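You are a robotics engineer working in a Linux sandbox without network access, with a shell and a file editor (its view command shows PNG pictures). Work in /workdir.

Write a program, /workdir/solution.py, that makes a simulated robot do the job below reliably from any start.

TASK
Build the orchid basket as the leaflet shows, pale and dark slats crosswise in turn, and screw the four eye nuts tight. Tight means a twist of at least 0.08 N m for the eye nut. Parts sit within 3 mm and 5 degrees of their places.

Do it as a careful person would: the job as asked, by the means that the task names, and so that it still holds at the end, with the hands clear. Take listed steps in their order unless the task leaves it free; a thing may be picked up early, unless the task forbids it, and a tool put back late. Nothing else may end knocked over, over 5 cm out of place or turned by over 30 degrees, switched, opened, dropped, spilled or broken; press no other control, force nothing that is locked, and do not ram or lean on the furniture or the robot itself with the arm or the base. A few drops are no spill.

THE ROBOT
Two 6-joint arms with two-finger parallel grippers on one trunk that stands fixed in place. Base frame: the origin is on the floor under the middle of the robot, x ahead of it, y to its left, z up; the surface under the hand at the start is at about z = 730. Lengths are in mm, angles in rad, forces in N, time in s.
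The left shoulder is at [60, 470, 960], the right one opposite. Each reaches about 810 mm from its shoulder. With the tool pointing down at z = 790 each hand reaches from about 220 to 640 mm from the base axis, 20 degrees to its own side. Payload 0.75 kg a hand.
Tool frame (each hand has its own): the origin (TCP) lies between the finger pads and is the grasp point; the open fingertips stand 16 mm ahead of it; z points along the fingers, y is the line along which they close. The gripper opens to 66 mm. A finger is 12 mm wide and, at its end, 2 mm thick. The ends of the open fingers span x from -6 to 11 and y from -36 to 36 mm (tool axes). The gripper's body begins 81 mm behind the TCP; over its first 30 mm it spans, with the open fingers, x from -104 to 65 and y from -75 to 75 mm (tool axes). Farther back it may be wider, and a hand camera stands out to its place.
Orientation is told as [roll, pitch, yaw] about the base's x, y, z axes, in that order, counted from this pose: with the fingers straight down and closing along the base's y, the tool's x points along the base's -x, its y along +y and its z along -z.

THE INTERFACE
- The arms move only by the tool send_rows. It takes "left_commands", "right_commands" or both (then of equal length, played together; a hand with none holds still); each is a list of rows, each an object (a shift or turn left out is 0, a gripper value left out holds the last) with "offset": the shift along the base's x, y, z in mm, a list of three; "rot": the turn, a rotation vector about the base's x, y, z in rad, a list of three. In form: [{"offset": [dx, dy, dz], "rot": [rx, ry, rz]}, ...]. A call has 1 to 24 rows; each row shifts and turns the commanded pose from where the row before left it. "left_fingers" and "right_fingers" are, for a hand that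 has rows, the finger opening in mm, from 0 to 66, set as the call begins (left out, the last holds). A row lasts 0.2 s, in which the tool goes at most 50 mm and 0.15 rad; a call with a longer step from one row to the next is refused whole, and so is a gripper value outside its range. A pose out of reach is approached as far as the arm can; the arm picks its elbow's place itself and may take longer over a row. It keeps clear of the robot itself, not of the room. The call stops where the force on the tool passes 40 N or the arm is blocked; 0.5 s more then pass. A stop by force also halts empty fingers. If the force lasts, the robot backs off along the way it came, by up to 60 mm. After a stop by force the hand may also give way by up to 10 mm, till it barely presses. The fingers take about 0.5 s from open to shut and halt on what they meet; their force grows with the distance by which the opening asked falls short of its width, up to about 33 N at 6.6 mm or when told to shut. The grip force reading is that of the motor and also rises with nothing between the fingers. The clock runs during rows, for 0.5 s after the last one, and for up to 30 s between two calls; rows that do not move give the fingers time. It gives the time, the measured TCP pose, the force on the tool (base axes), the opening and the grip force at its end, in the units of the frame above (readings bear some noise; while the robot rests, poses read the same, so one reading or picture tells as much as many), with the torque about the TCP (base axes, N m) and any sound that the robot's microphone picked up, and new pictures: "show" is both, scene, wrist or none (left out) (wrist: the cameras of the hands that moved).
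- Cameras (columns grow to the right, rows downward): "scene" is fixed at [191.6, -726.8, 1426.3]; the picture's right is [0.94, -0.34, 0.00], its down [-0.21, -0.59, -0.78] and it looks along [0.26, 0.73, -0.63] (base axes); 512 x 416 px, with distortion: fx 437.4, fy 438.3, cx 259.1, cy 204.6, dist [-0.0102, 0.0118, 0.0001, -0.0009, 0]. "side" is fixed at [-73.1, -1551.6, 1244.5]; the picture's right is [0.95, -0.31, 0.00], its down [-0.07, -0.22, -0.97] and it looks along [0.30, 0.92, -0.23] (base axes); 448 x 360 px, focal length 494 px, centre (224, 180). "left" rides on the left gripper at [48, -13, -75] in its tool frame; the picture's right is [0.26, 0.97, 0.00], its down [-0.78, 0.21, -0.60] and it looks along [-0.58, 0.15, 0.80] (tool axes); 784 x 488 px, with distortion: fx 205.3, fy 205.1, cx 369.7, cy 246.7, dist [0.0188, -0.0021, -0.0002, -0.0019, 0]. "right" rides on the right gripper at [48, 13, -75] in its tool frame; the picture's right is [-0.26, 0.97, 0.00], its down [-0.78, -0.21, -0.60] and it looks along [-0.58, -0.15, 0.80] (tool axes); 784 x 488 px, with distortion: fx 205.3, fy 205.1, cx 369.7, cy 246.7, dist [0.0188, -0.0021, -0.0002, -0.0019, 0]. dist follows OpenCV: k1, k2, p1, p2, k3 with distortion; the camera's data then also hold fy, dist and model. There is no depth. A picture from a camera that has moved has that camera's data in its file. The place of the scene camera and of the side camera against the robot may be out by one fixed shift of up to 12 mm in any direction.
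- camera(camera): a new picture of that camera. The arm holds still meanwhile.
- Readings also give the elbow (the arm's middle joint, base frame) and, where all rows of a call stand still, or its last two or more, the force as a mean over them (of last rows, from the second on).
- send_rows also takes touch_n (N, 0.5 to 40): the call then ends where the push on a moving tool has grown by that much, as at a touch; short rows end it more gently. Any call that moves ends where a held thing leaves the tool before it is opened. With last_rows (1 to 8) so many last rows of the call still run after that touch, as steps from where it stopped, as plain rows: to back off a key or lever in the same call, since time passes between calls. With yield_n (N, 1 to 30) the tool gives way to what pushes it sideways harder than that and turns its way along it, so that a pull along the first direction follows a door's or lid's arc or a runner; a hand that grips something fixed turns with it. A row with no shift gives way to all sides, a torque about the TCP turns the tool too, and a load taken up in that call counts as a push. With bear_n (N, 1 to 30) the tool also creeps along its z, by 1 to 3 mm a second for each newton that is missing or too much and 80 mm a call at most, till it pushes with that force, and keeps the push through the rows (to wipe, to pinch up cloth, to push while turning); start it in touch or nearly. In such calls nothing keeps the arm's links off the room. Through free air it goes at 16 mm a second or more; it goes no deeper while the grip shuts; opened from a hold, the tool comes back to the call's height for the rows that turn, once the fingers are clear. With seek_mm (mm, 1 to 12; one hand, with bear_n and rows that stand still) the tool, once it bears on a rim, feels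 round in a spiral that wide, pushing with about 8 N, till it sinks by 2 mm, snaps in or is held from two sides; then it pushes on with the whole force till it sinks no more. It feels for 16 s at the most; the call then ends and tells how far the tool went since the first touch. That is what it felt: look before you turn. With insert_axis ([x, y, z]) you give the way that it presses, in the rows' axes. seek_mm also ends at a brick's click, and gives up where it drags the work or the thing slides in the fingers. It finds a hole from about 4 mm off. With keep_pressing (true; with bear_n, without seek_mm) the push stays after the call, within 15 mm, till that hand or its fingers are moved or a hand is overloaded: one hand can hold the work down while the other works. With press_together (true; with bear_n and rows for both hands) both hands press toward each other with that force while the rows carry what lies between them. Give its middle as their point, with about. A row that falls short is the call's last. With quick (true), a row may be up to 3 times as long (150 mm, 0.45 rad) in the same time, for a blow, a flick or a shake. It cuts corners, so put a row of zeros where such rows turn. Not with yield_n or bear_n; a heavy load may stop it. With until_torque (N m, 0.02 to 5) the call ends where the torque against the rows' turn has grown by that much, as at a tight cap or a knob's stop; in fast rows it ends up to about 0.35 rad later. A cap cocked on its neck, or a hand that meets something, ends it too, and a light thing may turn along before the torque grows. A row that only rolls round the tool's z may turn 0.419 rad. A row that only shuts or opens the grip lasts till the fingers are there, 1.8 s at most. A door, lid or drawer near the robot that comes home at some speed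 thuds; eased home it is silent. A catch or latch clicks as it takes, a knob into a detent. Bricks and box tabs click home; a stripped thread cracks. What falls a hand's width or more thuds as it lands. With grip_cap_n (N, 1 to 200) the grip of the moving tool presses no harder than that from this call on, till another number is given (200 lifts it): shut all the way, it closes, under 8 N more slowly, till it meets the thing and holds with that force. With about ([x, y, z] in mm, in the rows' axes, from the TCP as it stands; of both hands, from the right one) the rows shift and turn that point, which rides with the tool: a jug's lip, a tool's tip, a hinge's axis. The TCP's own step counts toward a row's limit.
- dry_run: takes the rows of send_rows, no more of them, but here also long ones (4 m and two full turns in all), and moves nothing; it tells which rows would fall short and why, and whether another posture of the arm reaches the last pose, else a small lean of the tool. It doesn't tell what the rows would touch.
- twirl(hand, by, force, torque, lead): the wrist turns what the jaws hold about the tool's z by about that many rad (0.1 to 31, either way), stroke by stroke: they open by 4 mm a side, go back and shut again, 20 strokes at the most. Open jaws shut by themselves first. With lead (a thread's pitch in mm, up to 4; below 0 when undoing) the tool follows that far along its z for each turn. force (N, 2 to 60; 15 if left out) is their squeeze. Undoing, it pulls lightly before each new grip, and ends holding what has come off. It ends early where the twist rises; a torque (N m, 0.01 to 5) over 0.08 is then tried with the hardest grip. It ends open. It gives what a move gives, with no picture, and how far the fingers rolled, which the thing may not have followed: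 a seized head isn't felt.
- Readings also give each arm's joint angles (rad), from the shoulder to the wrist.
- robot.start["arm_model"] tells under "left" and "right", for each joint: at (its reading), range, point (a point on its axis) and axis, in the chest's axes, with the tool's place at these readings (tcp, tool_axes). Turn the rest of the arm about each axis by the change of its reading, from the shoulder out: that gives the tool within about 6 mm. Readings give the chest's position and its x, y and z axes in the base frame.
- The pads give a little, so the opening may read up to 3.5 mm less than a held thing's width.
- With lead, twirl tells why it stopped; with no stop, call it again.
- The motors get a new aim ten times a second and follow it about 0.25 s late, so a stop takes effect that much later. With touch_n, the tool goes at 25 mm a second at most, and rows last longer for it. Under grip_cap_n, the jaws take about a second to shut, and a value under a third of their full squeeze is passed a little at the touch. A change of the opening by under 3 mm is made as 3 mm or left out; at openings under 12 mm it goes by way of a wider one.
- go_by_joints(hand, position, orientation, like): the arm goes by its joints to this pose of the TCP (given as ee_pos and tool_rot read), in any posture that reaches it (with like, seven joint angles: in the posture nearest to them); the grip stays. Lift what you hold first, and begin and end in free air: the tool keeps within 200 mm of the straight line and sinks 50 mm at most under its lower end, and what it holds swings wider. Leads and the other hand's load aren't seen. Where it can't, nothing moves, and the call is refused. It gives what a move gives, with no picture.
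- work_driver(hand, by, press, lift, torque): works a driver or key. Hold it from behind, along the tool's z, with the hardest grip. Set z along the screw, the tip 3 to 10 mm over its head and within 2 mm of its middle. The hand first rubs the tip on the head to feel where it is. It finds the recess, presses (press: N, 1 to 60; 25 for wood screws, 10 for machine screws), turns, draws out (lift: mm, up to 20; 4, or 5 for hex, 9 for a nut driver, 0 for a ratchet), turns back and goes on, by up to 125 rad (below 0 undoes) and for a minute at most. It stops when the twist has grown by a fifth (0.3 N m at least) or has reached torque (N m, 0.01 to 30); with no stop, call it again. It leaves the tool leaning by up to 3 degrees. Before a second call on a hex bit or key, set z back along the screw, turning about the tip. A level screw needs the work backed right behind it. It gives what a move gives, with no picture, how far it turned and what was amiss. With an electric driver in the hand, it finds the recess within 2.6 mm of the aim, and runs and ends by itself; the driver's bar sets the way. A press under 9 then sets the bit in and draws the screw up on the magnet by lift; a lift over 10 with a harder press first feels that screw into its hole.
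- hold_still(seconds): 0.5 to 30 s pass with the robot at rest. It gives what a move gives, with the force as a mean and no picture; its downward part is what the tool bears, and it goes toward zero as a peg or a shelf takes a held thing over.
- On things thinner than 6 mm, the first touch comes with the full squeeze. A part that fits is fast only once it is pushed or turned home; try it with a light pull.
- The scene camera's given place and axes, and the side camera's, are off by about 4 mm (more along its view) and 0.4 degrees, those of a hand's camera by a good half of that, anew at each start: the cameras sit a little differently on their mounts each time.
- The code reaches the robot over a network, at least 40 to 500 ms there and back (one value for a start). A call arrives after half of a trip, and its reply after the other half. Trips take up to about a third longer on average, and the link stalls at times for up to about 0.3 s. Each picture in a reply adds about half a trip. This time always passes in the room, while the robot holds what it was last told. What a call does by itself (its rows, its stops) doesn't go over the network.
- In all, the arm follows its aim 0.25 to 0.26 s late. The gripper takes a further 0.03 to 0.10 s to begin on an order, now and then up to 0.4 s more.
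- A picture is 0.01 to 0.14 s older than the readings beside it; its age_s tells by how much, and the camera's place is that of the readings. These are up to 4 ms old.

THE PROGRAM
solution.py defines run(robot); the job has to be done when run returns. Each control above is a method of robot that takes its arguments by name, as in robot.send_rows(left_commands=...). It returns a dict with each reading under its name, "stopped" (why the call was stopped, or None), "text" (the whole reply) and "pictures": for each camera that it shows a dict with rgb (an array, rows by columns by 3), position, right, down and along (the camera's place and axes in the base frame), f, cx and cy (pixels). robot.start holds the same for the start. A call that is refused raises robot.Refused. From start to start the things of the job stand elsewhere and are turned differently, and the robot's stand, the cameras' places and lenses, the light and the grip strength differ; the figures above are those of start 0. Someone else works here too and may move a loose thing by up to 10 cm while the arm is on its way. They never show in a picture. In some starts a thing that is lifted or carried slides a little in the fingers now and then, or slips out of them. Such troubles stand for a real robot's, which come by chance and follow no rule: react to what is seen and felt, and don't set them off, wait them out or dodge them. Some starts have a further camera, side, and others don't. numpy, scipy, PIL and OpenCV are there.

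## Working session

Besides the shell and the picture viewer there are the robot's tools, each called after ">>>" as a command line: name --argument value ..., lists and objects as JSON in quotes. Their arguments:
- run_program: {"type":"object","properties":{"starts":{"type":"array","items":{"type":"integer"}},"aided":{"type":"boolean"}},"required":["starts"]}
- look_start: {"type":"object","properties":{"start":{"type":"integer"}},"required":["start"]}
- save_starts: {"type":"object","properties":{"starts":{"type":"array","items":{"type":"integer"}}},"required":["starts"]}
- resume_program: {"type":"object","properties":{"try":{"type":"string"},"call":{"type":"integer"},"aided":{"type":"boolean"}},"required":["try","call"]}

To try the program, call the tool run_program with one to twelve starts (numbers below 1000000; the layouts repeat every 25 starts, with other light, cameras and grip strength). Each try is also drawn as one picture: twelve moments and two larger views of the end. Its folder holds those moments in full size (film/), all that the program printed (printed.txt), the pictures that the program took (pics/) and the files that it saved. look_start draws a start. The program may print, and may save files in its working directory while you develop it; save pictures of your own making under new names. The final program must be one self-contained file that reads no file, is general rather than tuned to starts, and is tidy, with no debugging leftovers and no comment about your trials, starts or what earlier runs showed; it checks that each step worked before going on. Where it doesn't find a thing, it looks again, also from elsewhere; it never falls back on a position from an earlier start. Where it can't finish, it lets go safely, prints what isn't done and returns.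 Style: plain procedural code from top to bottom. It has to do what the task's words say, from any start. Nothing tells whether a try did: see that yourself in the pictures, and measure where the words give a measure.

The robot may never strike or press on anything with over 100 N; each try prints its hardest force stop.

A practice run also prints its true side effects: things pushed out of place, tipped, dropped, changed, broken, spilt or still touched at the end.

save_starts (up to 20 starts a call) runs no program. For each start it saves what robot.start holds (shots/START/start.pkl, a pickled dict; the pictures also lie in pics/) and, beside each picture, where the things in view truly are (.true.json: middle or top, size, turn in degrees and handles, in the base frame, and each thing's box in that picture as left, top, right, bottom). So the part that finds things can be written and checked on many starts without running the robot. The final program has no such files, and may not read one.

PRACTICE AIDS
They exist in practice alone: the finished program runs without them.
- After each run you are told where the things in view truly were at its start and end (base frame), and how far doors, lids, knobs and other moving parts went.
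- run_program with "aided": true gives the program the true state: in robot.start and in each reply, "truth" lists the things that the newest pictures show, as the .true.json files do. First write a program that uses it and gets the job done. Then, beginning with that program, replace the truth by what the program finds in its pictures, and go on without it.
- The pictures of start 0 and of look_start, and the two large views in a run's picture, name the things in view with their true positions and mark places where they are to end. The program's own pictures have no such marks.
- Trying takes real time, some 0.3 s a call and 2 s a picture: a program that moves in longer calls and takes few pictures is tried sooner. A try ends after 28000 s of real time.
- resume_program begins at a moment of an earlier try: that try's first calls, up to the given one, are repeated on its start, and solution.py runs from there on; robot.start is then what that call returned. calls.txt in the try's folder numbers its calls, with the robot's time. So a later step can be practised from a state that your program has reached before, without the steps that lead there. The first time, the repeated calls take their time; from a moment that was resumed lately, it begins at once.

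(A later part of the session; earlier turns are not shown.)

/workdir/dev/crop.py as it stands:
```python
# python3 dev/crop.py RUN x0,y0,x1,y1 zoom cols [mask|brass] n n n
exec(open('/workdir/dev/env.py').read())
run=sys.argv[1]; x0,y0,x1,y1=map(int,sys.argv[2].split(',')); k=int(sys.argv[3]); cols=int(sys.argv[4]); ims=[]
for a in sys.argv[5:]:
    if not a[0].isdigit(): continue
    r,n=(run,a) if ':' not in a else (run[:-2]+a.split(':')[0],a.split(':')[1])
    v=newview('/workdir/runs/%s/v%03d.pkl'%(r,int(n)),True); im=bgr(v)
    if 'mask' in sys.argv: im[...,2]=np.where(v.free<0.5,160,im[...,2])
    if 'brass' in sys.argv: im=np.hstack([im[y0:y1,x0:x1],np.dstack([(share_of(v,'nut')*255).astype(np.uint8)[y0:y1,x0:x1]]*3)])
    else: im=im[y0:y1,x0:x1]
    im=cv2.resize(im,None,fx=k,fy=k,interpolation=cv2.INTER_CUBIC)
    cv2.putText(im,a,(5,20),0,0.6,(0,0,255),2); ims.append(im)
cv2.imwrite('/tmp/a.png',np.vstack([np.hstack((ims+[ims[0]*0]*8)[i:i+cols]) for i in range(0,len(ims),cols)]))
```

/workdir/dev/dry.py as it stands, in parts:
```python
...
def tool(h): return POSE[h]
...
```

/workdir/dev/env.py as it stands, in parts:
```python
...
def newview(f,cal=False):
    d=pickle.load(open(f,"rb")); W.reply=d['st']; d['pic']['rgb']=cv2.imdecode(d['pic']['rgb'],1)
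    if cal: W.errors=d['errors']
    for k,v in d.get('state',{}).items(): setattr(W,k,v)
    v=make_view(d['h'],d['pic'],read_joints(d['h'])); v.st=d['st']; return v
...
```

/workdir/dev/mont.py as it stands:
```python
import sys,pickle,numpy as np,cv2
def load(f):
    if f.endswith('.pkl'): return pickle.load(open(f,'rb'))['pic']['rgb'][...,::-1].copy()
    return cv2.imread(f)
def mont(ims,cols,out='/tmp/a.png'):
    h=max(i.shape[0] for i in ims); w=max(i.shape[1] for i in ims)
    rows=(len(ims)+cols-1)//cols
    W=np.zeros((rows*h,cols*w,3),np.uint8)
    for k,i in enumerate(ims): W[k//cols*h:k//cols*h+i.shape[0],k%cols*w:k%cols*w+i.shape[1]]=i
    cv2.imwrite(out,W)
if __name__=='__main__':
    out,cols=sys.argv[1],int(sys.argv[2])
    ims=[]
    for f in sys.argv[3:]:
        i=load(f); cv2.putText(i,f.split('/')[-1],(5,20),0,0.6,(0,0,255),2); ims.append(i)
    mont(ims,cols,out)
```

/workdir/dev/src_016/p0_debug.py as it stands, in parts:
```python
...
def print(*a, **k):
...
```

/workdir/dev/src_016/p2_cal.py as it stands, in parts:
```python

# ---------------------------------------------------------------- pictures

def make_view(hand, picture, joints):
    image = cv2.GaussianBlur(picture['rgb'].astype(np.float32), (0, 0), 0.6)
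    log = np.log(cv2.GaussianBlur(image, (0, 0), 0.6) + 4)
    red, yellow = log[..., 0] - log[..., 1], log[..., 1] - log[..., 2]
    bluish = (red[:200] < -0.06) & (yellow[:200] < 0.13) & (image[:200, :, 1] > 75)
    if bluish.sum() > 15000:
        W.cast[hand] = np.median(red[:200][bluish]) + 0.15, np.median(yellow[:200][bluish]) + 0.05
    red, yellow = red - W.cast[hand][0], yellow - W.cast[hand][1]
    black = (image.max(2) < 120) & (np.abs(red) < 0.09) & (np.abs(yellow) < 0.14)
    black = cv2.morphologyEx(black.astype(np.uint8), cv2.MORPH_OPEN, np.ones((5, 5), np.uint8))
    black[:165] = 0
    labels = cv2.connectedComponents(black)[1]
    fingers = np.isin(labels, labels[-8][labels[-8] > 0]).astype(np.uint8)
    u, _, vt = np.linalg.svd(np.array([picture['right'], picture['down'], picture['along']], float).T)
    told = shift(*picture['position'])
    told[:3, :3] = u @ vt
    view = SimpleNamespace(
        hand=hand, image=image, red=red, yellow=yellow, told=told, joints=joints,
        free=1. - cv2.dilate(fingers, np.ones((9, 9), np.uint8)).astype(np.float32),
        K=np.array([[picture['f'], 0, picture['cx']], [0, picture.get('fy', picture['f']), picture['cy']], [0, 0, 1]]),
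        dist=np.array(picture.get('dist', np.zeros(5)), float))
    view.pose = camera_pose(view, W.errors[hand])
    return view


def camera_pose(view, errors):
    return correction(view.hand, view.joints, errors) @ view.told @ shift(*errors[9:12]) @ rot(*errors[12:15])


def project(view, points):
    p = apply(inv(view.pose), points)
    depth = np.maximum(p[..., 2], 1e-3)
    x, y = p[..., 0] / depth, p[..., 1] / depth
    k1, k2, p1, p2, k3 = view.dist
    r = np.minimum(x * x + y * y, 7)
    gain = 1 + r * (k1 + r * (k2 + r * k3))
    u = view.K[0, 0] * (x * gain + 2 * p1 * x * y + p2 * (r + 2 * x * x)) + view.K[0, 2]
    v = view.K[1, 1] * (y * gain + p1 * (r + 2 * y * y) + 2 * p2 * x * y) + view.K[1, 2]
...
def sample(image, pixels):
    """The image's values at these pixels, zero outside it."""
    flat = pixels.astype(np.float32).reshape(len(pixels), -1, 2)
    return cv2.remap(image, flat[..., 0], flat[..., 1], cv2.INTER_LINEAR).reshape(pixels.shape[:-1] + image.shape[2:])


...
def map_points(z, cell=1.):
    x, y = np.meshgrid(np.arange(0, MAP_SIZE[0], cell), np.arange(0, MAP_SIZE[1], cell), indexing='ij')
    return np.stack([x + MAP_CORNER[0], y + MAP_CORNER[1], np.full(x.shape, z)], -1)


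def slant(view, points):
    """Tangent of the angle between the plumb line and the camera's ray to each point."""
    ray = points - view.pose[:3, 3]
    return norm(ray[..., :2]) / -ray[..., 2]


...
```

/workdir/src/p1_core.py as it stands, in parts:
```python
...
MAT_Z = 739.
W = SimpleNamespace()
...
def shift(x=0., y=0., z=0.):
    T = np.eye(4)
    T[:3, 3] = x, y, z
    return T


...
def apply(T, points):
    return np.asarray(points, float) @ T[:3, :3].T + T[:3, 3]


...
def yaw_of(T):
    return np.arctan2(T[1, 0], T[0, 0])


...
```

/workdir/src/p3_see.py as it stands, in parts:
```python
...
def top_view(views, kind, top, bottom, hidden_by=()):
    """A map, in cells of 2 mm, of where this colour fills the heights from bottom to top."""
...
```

```bash
cd /workdir && sed -n 1160,1192p runs/020_start46/log.txt | cut -c1-220; sed -n 1215,1240p runs/020_start46/log.txt | cut -c1-220
```

```text
== pick left nut [671.93 155.2  749.44] lean 0.78 [-2.77 12.19 21.77]
  go left [652.71 140.53 806.2 ] [-0.65  1.08  0.83  0.76  0.84 -1.28] [-0.56 -1.65  4.29]
[v181 call 875 t=1434 cpu=75]
sight nut [673.83 156.48 749.47] [  0.39  -0.5   -2.2    4.2  -39.37  31.03] 0.86
  settle [0.4  0.21 3.  ] [ 0.21 -4.89 -0.09 -2.23  3.67 -2.71]
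  settle [0.18 0.45 0.57] [ 0.87 -1.67  1.29 -0.92 -0.28  4.54]
[v182 call 880 t=1438 cpu=76]
sight nut [673.45 156.81 749.38] [ -0.5   -0.07   0.09  -0.67  43.91 -13.27] 0.86
closed [0.68 1.08 2.06] [-0.85 -0.9  -1.71  1.92 -4.12 15.53] (array([-14.5,  12.5,   8.2]), array([-0.05, -0.05, -0.08]), 25.4, 33.1)
  go left [654.14 142.21 806.02] [-0.65  1.07  0.86  0.79  0.81 -1.31] [-1.42 -0.11 -1.22]
== put [649.39 153.6  749.44] -2.35
  go left [634.07 172.3  806.2 ] [-0.28  1.07  0.86 -0.86  1.02  1.46] [ 1.43 -0.2   6.2 ]
[v183 call 886 t=1454 cpu=76]
held nut [   4.04    1.98   -1.58   40.23 -130.03  -57.79] 0.89 (array([10.9, -4.4, -4.1]), array([ 0.13, -0.17,  0.13]), 25.4, 33.0)
  settle [ 0.02  0.45 -0.74] [-0.41 -0.34  1.21  4.52 -2.19  5.21]
down [ 0.05 -1.72 -1.34  0.39  7.85  1.97] (array([-11.2,   4.8,   8.1]), array([ 0.05,  0.24, -0.19]), 25.4, 33.4)
  go left [632.2  172.94 807.93] [-0.28  1.05  0.88 -0.85  1.02  1.46] [-1.96 -0.01 -1.67]
[v184 call 891 t=1460 cpu=76]
sight nut [646.44 150.6  749.66] [   4.2     0.3    -0.06    7.73 -161.46   68.48] 0.85
== pick left nut [646.44 150.6  749.66] lean -0.68 [ 0.05  9.98 26.87]
  go left [629.82 173.74 802.83] [-0.37  0.89  1.17 -0.68  0.62 -2.13] [ 1.06 -1.48  4.95]
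[v185 call 893 t=1471 cpu=77]
sight nut [645.3  150.64 749.42] [ 0.9  -0.07  0.72 -7.51 -1.7  -4.09] 0.86
  settle [-0.16 -0.11 -0.46] [ 0.9   3.86 -8.6   6.91 11.81  3.28]
[v186 call 896 t=1473 cpu=78]
sight nut [645.22 150.45 749.45] [ 0.17 -0.   -0.1  -4.1  -7.59  2.37] 0.82
closed [ 0.53 -1.34  1.88] [ 0.58  3.53 -1.02 -5.9  -1.25  4.36] (array([-10.9,   4. ,   7.8]), array([-0.08,  0.13, -0.05]), 26.6, 33.0)
  go left [628.81 173.69 802.95] [-0.37  0.89  1.17 -0.66  0.63 -2.15] [-2.37 -0.59 -1.93]
== put [565.2  201.26 739.  ] 2.09
STOP 900 stopped in row 4 (left hand): the held thing left the tool; the commanded pose is now the measured one
TROUBLE the hand met something 900
  go left [620.01 179.53 855.  ] [-0.39  0.8   1.13 -0.43  0.79 -2.26] [-0.63  0.27 -0.09]
  go left [270. 440. 980.] [-0.14 -0.44  2.27 -0.02  1.35 -0.18] [ 0.57 -0.07  3.53]
[v197 call 921 t=1545 cpu=79]
  go left [420. 330. 920.] [-0.21  0.2   1.83 -0.35  1.19 -1.42] [ 0.64 -1.24 -0.14]
[v198 call 923 t=1553 cpu=79]
  go left [490. 400. 930.] [-0.2   0.2   1.78  0.1   0.97 -0.5 ] [-0.42 -0.17 -3.11]
[v199 call 924 t=1557 cpu=79]
  go left [330. 420. 960.] [-0.18 -0.21  2.14 -0.02  1.25 -0.22] [-1.16 -1.34  4.08]
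[v200 call 925 t=1560 cpu=79]
  go left [270. 440. 980.] [-0.14 -0.44  2.27 -0.02  1.35 -0.18] [-0.83 -2.02  3.53]
basket [np.float64(0.75), np.float64(0.48), np.float64(0.2), np.float64(0.14)]
rod 0 0.0
rod 1 0.0
rod 2 0.0
nut [ 421.06 -312.22  749.3 ] [-0.84  0.49 -0.23] 0.68 0.38403112
nut [ 422.73 -360.01  749.12] [ 0.07 -0.97 -0.24] 0.7 0.40552852
nut [655.81 158.52 749.67] [ 0.88 -0.4  -0.27] 0.78 0.43189093
plan work nut [655.81 158.52] [565.15 213.26]
== pick left nut [655.81 158.52 749.67] lean -0.68 [-2.63  6.26 10.66]
  go left [665.65 151.23 802.83] [-0.56  1.04  0.89  0.43  0.67  2.39] [-0.13 -0.31  3.76]
[v201 call 928 t=1584 cpu=91]
sight nut [657.81 157.65 749.27] [  0.04   0.21   2.2  -39.35 -62.    28.54] 0.9
  settle [-0.11 -0.3  -0.2 ] [-2.38  2.88 -5.68  7.74  8.1  -6.05]
[v202 call 931 t=1587 cpu=92]
sight nut [673.23 149.38 747.  ] [   -0.       1.89    17.55 -1607.4   -963.68  -756.88] 0.0
TROUBLE a part is not where it was 931
  go left [665.94 149.   811.06] [-0.55  1.    0.95  0.43  0.59  2.45] [-0.03  0.23 -0.3 ]
  go left [270. 440. 980.] [-0.14 -0.44  2.27 -0.02  1.35 -0.18] [2.03 0.59 1.22]
```

```bash
cd /workdir && sed -n 684,696p runs/020_start40/calls.txt | cut -c1-260; n=$(grep -n "STOP 693" runs/020_start40/log.txt | cut -d: -f1); sed -n $((n-42)),$((n+30))p runs/020_start40/log.txt | cut -c1-200
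```

```text
684 1313.6 s go_by_joints
685 1314.7 s go_by_joints
686 1315.8 s go_by_joints
687 1317.0 s go_by_joints
688 1318.2 s go_by_joints
689 1319.3 s go_by_joints
690 1320.5 s go_by_joints
691 1320.8 s camera
692 1322.5 s go_by_joints
693 1323.6 s send_rows
694 1325.5 s send_rows
695 1331.1 s send_rows
696 1335.4 s send_rows
[v152 call 655 t=1252 cpu=54]
sight nut [364.14  70.23 749.4 ] [-0.16  0.07  0.07 -1.13  4.13 -0.36] 0.82
closed [-0.15  0.34  1.96] [-0.42 -0.69 -1.77  0.42  5.83  6.02] (array([-1.7,  2.6, 12.3]), array([0.19, 0.17, 0.02]), 27.0, 33.4)
  go left [352.81  49.77 804.73] [-0.94  0.73  1.32 -0.07  1.12  1.11] [ 0.71  0.54 -0.29]
== put [388.63  92.56 749.33] -0.52
  go left [376.93  72.27 804.5 ] [-0.87  0.72  1.34 -0.07  1.12  1.19] [-0.42  0.1   1.44]
[v153 call 659 t=1259 cpu=55]
held nut [  0.13   2.07  -3.25 -48.29 -16.25  16.12] 0.88 (array([  9.2, -11.6,  -4.9]), array([-0.18, -0.08,  0.07]), 27.0, 33.4)
  settle [-0.29 -0.14 -0.42] [-1.26 -0.05  1.65  1.87 -2.72 -1.21]
down [-0.2  -0.37 -3.58 -1.3   1.17  0.43] (array([-2.4,  1.9, 13.6]), array([0.3 , 0.36, 0.  ]), 27.0, 32.5)
  go left [376.51  72.28 806.5 ] [-0.87  0.72  1.34 -0.07  1.12  1.19] [-0.53  0.81  1.45]
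[v154 call 664 t=1267 cpu=55]
sight nut [388.73  92.53 749.34] [  0.1    0.    -0.03  -4.79 -16.09   6.1 ] 0.84
== pick left nut [388.73  92.53 749.34] lean -0.68 [ 0.02  9.92 27.02]
  go left [374.04  68.02 802.83] [-1.09  1.02  0.91  0.49  1.65  0.89] [ 1.07 -1.81  2.58]
[v155 call 665 t=1272 cpu=56]
sight nut [389.33  93.39 749.36] [ 0.07 -0.22 -1.02  3.12 -7.93  0.4 ] 0.86
  settle [-0.36 -1.54  1.23] [-2.38 -6.83  7.44  1.41 -9.5  -5.8 ]
  settle [0.06 0.07 0.52] [  1.64   4.88 -12.05  -4.23  11.2    6.18]
[v156 call 670 t=1277 cpu=56]
sight nut [389.06  93.86 749.48] [-0.47  0.05 -0.29 -0.22 10.68 -1.87] 0.83
closed [-1.46  1.31  0.56] [ 1.35  0.15 -0.74 -3.4  10.37  0.27] (array([-8.1, 16. ,  7.2]), array([-0.28, -0.1 , -0.16]), 27.0, 32.6)
  go left [374.45  69.3  802.88] [-1.09  1.02  0.92  0.49  1.65  0.89] [-1.35  0.13 -1.03]
== put [388.63  92.56 739.  ] 2.09
  go left [384.64  90.25 818.7 ] [-1.16  0.81  1.42  0.91  1.32 -2.2 ] [-0.02 -0.13  2.36]
[v157 call 675 t=1292 cpu=57]
held nut [ -1.06   1.82   0.35 -70.02  19.54  15.21] 0.86 (array([  4.4, -10.2,  -6.7]), array([0.02, 0.13, 0.05]), 27.0, 33.4)
  settle [-0.72  0.21 -1.11] [-1.7   3.75 -1.54  0.61  3.25 -1.64]
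down [-1.55  2.32 -1.29 -2.37 -8.01  9.57] (array([-6. , 10.8, 11.5]), array([0.22, 0.03, 0.11]), 27.0, 33.2)
  go left [383.4   92.21 818.72] [-1.16  0.81  1.43  0.92  1.33 -2.2 ] [-1.63 -0.75 -0.6 ]
[v158 call 680 t=1300 cpu=57]
sight nut [390.03  95.33 739.58] [  1.7   -2.6    0.58  14.12   1.17 117.2 ] 0.81
== pick left nut [390.03  95.33 739.58] lean 0.0 [ 0.  0. 31.]
  go left [390.38  95.6  820.58] [-0.82  0.67  1.38 -0.08  1.13  0.09] [ 3.41 -2.95  3.84]
[v159 call 682 t=1311 cpu=57]
sight nut [389.17  94.21 739.01] [ -0.38   1.35  -0.59 -13.69  -0.46 -13.22] 0.91
  settle [-0.39  0.58 -1.5 ] [-1.33  5.73 -5.49  4.7   7.86  4.72]
  settle [-0.71  0.55 -1.77] [-1.    0.98  4.8   2.03 -5.3  -6.9 ]
  settle [ 0.87  0.3  -0.38] [ 3.08  1.63 -1.69 -4.15 -0.04 10.95]
  settle [ 0.12 -0.24  0.45] [-0.06 -1.92  1.86 -0.29 -3.11 -2.92]
[v160 call 691 t=1320 cpu=58]
sight nut [389.16  94.38 739.04] [ 0.14 -0.08  0.03  0.82 -0.54 10.55] 0.9
STOP 693 stopped in row 1 (left hand): the force on the tool passed its limit at 40 N (the readings are from after the stop); the commanded pose is now the measured one
closed [-0.18  0.25  0.43] [ 0.92 -0.24  1.19 -3.77  3.7   0.97] (array([ 3.3, -2.2,  3.4]), array([ 0.3 ,  0.14, -0.1 ]), 5.2, 32.8)
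  go left [389.2   94.39 820.04] [-0.83  0.67  1.38 -0.07  1.13  0.08] [ 3.99 -6.41 11.93]
== start nut 3
  go left [486.78 353.05 914.83] [-0.24  0.36  1.57 -0.07  1.25 -2.59] [ 5.55 -3.06 15.36]
[v161 call 696 t=1335 cpu=58]
held nut [  0.36   0.59   1.04  36.21 -34.71   6.03] 0.89 (array([-3.3,  1.9, -5.3]), array([ 0.01, -0.35, -0.03]), 5.2, 33.3)
sight base [425.04 417.07 738.34] [ 1.03  0.43 -1.04  0.02 -0.25 -3.51] 0.73
  settle [-0.04 -0.02 -0.13] [ 0.48 -0.57  1.29 -1.15 -1.72  0.  ]
  settle [ 0.31 -0.3  -0.16] [ 0.75  2.44 -3.51 -2.6   2.55 -3.02]
  settle [ 0.43  0.08 -0.54] [-1.34  3.24 -3.27  3.94  1.99  2.37]
lag 0.7634366097499878 [ 2.8 -0.8  9. ]
[v162 call 704 t=1344 cpu=59]
held nut [  0.35   0.37   1.04  23.93 -44.73 -48.02] 0.9 (array([ 2.8, -0.8,  9. ]), array([ 0.07,  0.37, -0.01]), 5.5, 33.3)
sight base [424.35 417.02 738.34] [ 0.06 -0.69 -0.   -0.28  0.3  -1.75] 0.79
nut gap [ 0.73  0.39 -2.19] [-0.05  0.01  1.  ]
 turn 5.28 z -3.65 (array([ 4. , -0.4, 11.2]), array([0.07, 0.19, 0.01]), 5.2, 33.4) True
  go left [494.12 342.86 924.34] [-0.26  0.38  1.51 -0.07  1.29  2.69] [ 0.71 -0.58  3.41]
== tighten 3
  go left [494.12 342.86 924.34] [-0.26  0.38  1.51 -0.07  1.29 -0.44] [ 3.49 -0.14  8.81]
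[v163 call 710 t=1363 cpu=59]
sight base [418.31 411.24 738.6 ] [  5.97  -5.86   0.26  -2.1   -2.22 -70.45] 0.55
nut on 3 [ 9.46 -2.53 15.61] [-0.03 -0.01  1.  ] -0.01 0.76 turned 5.3
TROUBLE a nut is not on its rod 710
  go left [270. 440. 980.] [-0.12 -0.46  2.29 -0.07  1.34 -0.15] [ 3.99 -1.68  1.2 ]
  go right [ 300. -110.  990.] [0.94 0.29 1.43 0.11 1.5  1.02] [-0.85 -0.81 -1.95]
[v164 call 714 t=1374 cpu=59]
  go right [400. -60. 960.] [ 0.87  0.52  1.16  0.03  1.33 -0.03] [-1.55 -1.22 -0.35]
[v165 call 715 t=1379 cpu=59]
  go right [ 480. -170.  960.] [ 0.65  0.37  1.43 -0.09  1.09  0.39] [1.06 0.   2.21]
[v166 call 716 t=1382 cpu=59]
```

```bash
cd /workdir && cp -r src /tmp/src_020 && mkdir -p dev/old && cp -r src dev/old/src_020 && python3 - <<'E'
import re
p='src/p2_cal.py'; s=open(p).read()
old=s[s.index("    black = (image.max(2) < 120)"):s.index("def camera_pose")]
new='''    u, _, vt = np.linalg.svd(np.array([picture['right'], picture['down'], picture['along']], float).T)
    told = shift(*picture['position'])
    told[:3, :3] = u @ vt
    view = SimpleNamespace(
        hand=hand, image=image, red=red, yellow=yellow, told=told, joints=joints,
        K=np.array([[picture['f'], 0, picture['cx']], [0, picture.get('fy', picture['f']), picture['cy']], [0, 0, 1]]),
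        dist=np.array(picture.get('dist', np.zeros(5)), float))
    view.pose = camera_pose(view, W.errors[hand])
    view.free = 1. - finger_mask(view)
    return view


def finger_mask(view):
    """The black pixels where the fingers should be."""
    mask, half = np.zeros(view.red.shape, np.uint8), W.reply[view.hand + '_grip_width'] / 2
    for side in (-1, 1):
        points = [[x, side * (half + y), z] for z, *across, thickness in FINGER_SECTIONS for x in across for y in (0, thickness)]
        cv2.fillConvexPoly(mask, cv2.convexHull(project(view, apply(tool(view.hand), points)).astype(np.int32)), 1)
    black = (view.image.max(2) < 120) & (np.abs(view.red) < 0.09) & (np.abs(view.yellow) < 0.14)
    black = cv2.morphologyEx(black.astype(np.uint8), cv2.MORPH_OPEN, np.ones((5, 5), np.uint8))
    return cv2.dilate(black * cv2.dilate(mask, np.ones((13, 13), np.uint8)), np.ones((9, 9), np.uint8)).astype(np.float32)


'''
s=s.replace(old,new)
s=s.replace("# ---------------------------------------------------------------- pictures\n\n","# ---------------------------------------------------------------- pictures\n\nFINGER_SECTIONS = ((16, -3, 9, 2), (-42, -12, 23, 30), (-54, -12, 26, 33), (-76, -12, 22, 29))\n\n\n")
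open(p,'w').write(s)
E
python3 dev/crop.py 020_start46 0,0,784,488 1 2 mask 3 100 202 229 51:300 50:2
```

```text
(no output)
```

View /tmp/a.png

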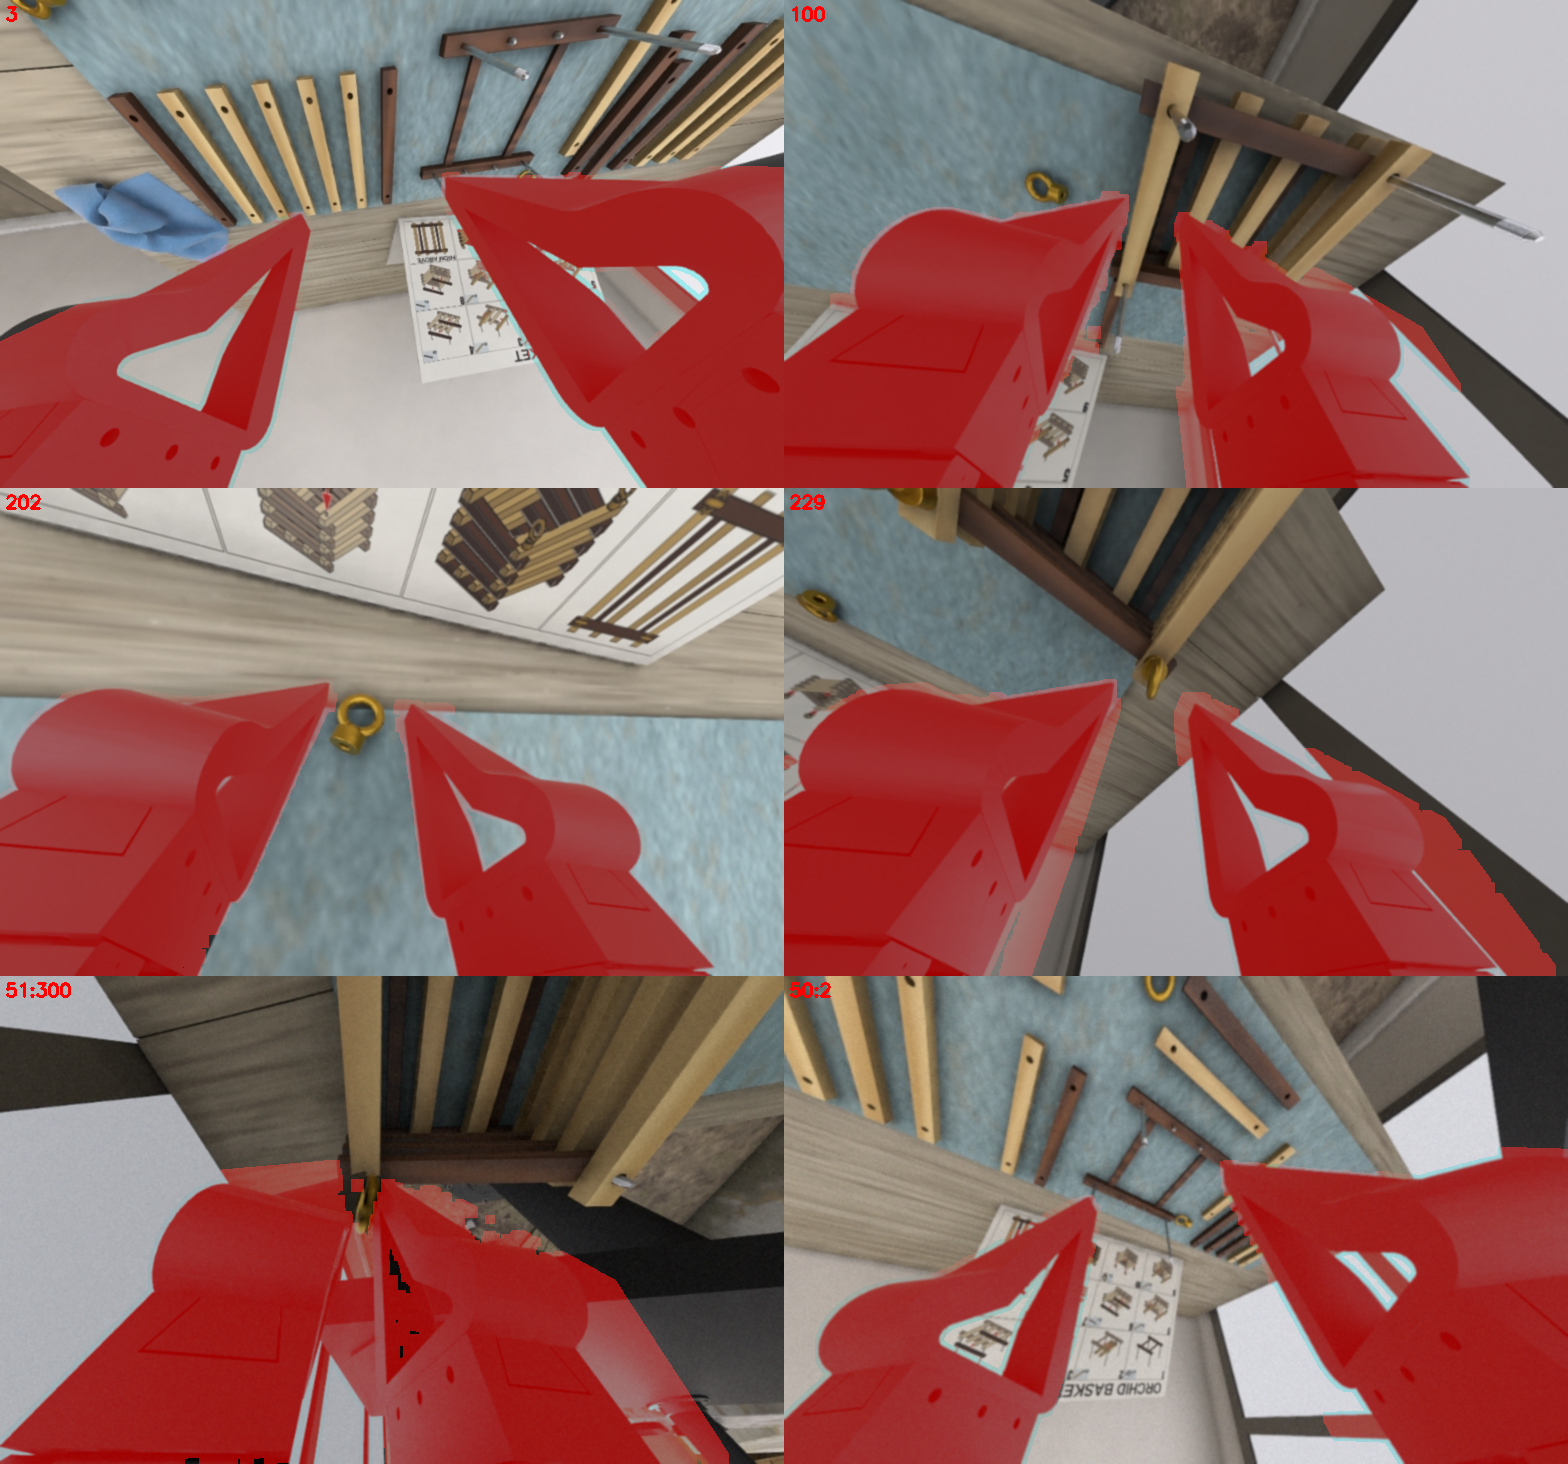

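```bash
cd /workdir && for s in 41 43 45 47 50 40; do echo "--- $s"; grep -n "^basket" runs/020_start$s/log.txt | while IFS=: read n rest; do v=$(head -$n runs/020_start$s/log.txt | grep "^\[v" | tail -1); echo "$v $(echo $rest | sed 's/np.float64//g')"; done | tail -12; done
```

```text
--- 41
[v014 call 23 t=88 cpu=1] basket [(0.96), (0.52), (0.34), (0.96)]
[v046 call 117 t=344 cpu=29] basket [(0.93), (0.36), (0.44), (0.52)]
[v062 call 151 t=464 cpu=42] basket [(0.95), (0.38), (0.46), (0.53)]
[v077 call 179 t=577 cpu=55] basket [(0.93), (0.39), (0.47), (0.51)]
[v092 call 207 t=690 cpu=69] basket [(0.94), (0.37), (0.46), (0.52)]
[v107 call 235 t=803 cpu=83] basket [(0.94), (0.37), (0.46), (0.51)]
[v122 call 263 t=916 cpu=96] basket [(0.95), (0.38), (0.46), (0.52)]
[v137 call 291 t=1028 cpu=109] basket [(0.93), (0.37), (0.46), (0.51)]
--- 43
[v123 call 356 t=877 cpu=81] basket [(0.9), (0.21), (0.22), (0.18)]
[v144 call 416 t=1028 cpu=95] basket [(0.89), (0.2), (0.22), (0.18)]
[v189 call 584 t=1355 cpu=114] basket [(0.15), (0.78), (0.18), (0.09)]
[v234 call 752 t=1701 cpu=133] basket [(0.21), (0.77), (0.09), (0.09)]
[v307 call 1063 t=2315 cpu=162] basket [(0.78), (0.46)]
[v386 call 1702 t=3664 cpu=207] basket []
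[v400 call 1724 t=3745 cpu=210] basket [(0.74)]
[v414 call 1746 t=3832 cpu=219] basket []
[v428 call 1768 t=3912 cpu=221] basket []
[v442 call 1790 t=3992 cpu=224] basket []
[v456 call 1812 t=4072 cpu=226] basket []
[v470 call 1834 t=4153 cpu=228] basket [(0.73)]
--- 45
[v014 call 23 t=88 cpu=1] basket [(0.93), (0.33), (0.42), (0.47)]
[v051 call 130 t=340 cpu=34] basket [(0.49), (0.43), (0.43), (0.28)]
[v065 call 152 t=422 cpu=36] basket [(0.51), (0.44), (0.34), (0.29)]
[v079 call 174 t=504 cpu=39] basket [(0.5), (0.44), (0.49), (0.29)]
[v093 call 196 t=586 cpu=42] basket [(0.48), (0.42), (0.4), (0.29)]
[v107 call 218 t=669 cpu=45] basket [(0.48), (0.43), (0.39), (0.28)]
[v121 call 240 t=751 cpu=48] basket [(0.49), (0.43), (0.39), (0.27)]
[v135 call 262 t=833 cpu=51] basket [(0.5), (0.44), (0.44), (0.27)]
--- 47
[v014 call 23 t=80 cpu=1] basket [(0.97), (0.51), (0.44), (0.55)]
[v060 call 180 t=389 cpu=33] basket [(0.96), (0.42), (0.42), (0.32)]
[v075 call 206 t=488 cpu=46] basket [(0.96), (0.42), (0.43), (0.32)]
[v090 call 232 t=586 cpu=59] basket [(0.96), (0.42), (0.44), (0.32)]
[v105 call 258 t=686 cpu=73] basket [(0.96), (0.43), (0.43), (0.32)]
[v120 call 284 t=785 cpu=86] basket [(0.97), (0.43), (0.43), (0.33)]
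[v135 call 310 t=883 cpu=99] basket [(0.97), (0.42), (0.43), (0.32)]
[v150 call 336 t=981 cpu=113] basket [(0.95), (0.44), (0.42), (0.33)]
--- 50
[v185 call 740 t=1256 cpu=73] basket [(0.69), (0.42), (0.39), (0.2)]
[v221 call 972 t=1690 cpu=95] basket [(0.66), (0.42), (0.2), (0.14)]
[v245 call 1047 t=1849 cpu=111] basket [(0.68), (0.42), (0.22), (0.16)]
[v269 call 1124 t=2010 cpu=128] basket [(0.72), (0.4), (0.42), (0.21)]
[v290 call 1224 t=2235 cpu=144] basket [(0.69), (0.39), (0.41), (0.21)]
[v309 call 1319 t=2455 cpu=158] basket [(0.68), (0.41), (0.21), (0.13)]
[v362 call 1639 t=3079 cpu=190] basket [(0.37), (0.61), (0.38)]
[v376 call 1661 t=3154 cpu=194] basket [(0.37), (0.61), (0.4), (0.4)]
[v390 call 1683 t=3228 cpu=197] basket [(0.61), (0.36), (0.4), (0.4)]
[v404 call 1705 t=3302 cpu=200] basket [(0.37), (0.6), (0.4)]
[v418 call 1727 t=3377 cpu=203] basket [(0.37), (0.62), (0.4), (0.41)]
[v432 call 1749 t=3451 cpu=206] basket [(0.37), (0.62), (0.4), (0.4)]
--- 40
[v177 call 732 t=1445 cpu=60] basket [(0.82), (0.5)]
[v192 call 758 t=1545 cpu=72] basket [(0.83), (0.49)]
[v207 call 795 t=1665 cpu=85] basket [(0.83), (0.51), (0.12)]
[v222 call 826 t=1777 cpu=100] basket [(0.83), (0.52), (0.12)]
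[v237 call 857 t=1889 cpu=116] basket [(0.83), (0.52), (0.1)]
[v252 call 904 t=2033 cpu=132] basket [(0.82), (0.52)]
[v302 call 1286 t=2857 cpu=163] basket [(0.46), (0.44), (0.11), (0.21)]
[v316 call 1308 t=2939 cpu=167] basket [(0.48), (0.76), (0.45), (0.13)]
[v331 call 1356 t=3083 cpu=185] basket [(0.51), (0.79), (0.42)]
[v346 call 1385 t=3193 cpu=198] basket [(0.52)]
[v360 call 1407 t=3274 cpu=201] basket [(0.52)]
[v374 call 1429 t=3356 cpu=203] basket [(0.51)]
```

```bash
cd /workdir && cat >> dev/env.py <<'E'
def survey_at(run,last,n=14):
    vs=[newview('/workdir/runs/%s/v%03d.pkl'%(run,k),True) for k in range(last-n+1,last+1)]
    return vs
def topimage(vs,z):
    pts=map_points(z,1); tot=0; wt=1e-6
    for v in vs:
        px=project(v,pts); w=(sample(v.free,px)>0.99)*np.exp(-8*slant(v,pts)**2)
        tot=tot+sample(v.image,px)*w[...,None]; wt=wt+w
    return np.clip(tot/wt[...,None],0,255).astype(np.uint8)[...,::-1].copy()
E
cat > /tmp/t1.py <<'E'
exec(open('/workdir/dev/env.py').read())
ims=[]
for run,last in (('020_start43',414),('020_start40',360),('020_start45',51),('020_start47',60)):
    vs=survey_at(run,last)
    z=MAT_Z+(112 if len(W.built)==16 else 14)
    im=topimage(vs,z)
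    ch=top_view(vs,'pale' if len(W.built)==16 else 'dark',z-1,z-12)
    ch=cv2.resize(np.dstack([ch*255]*3).astype(np.uint8),None,fx=2,fy=2)
    ims.append(cv2.resize(np.hstack([im,ch]),None,fx=.6,fy=.6,interpolation=cv2.INTER_AREA)); print(W.base[:3,3],yaw_of(W.base))
cv2.imwrite('/tmp/a.png',np.vstack(ims))
E
python3 /tmp/t1.py
```

```text
[317.88 291.55 738.16] -1.537309491108861
[409.68 413.77 738.66] -1.5700981331741635
[488.77  35.25 738.2 ] -1.557258360472593
[414.42 278.53 738.9 ] -1.5378341390141974
```

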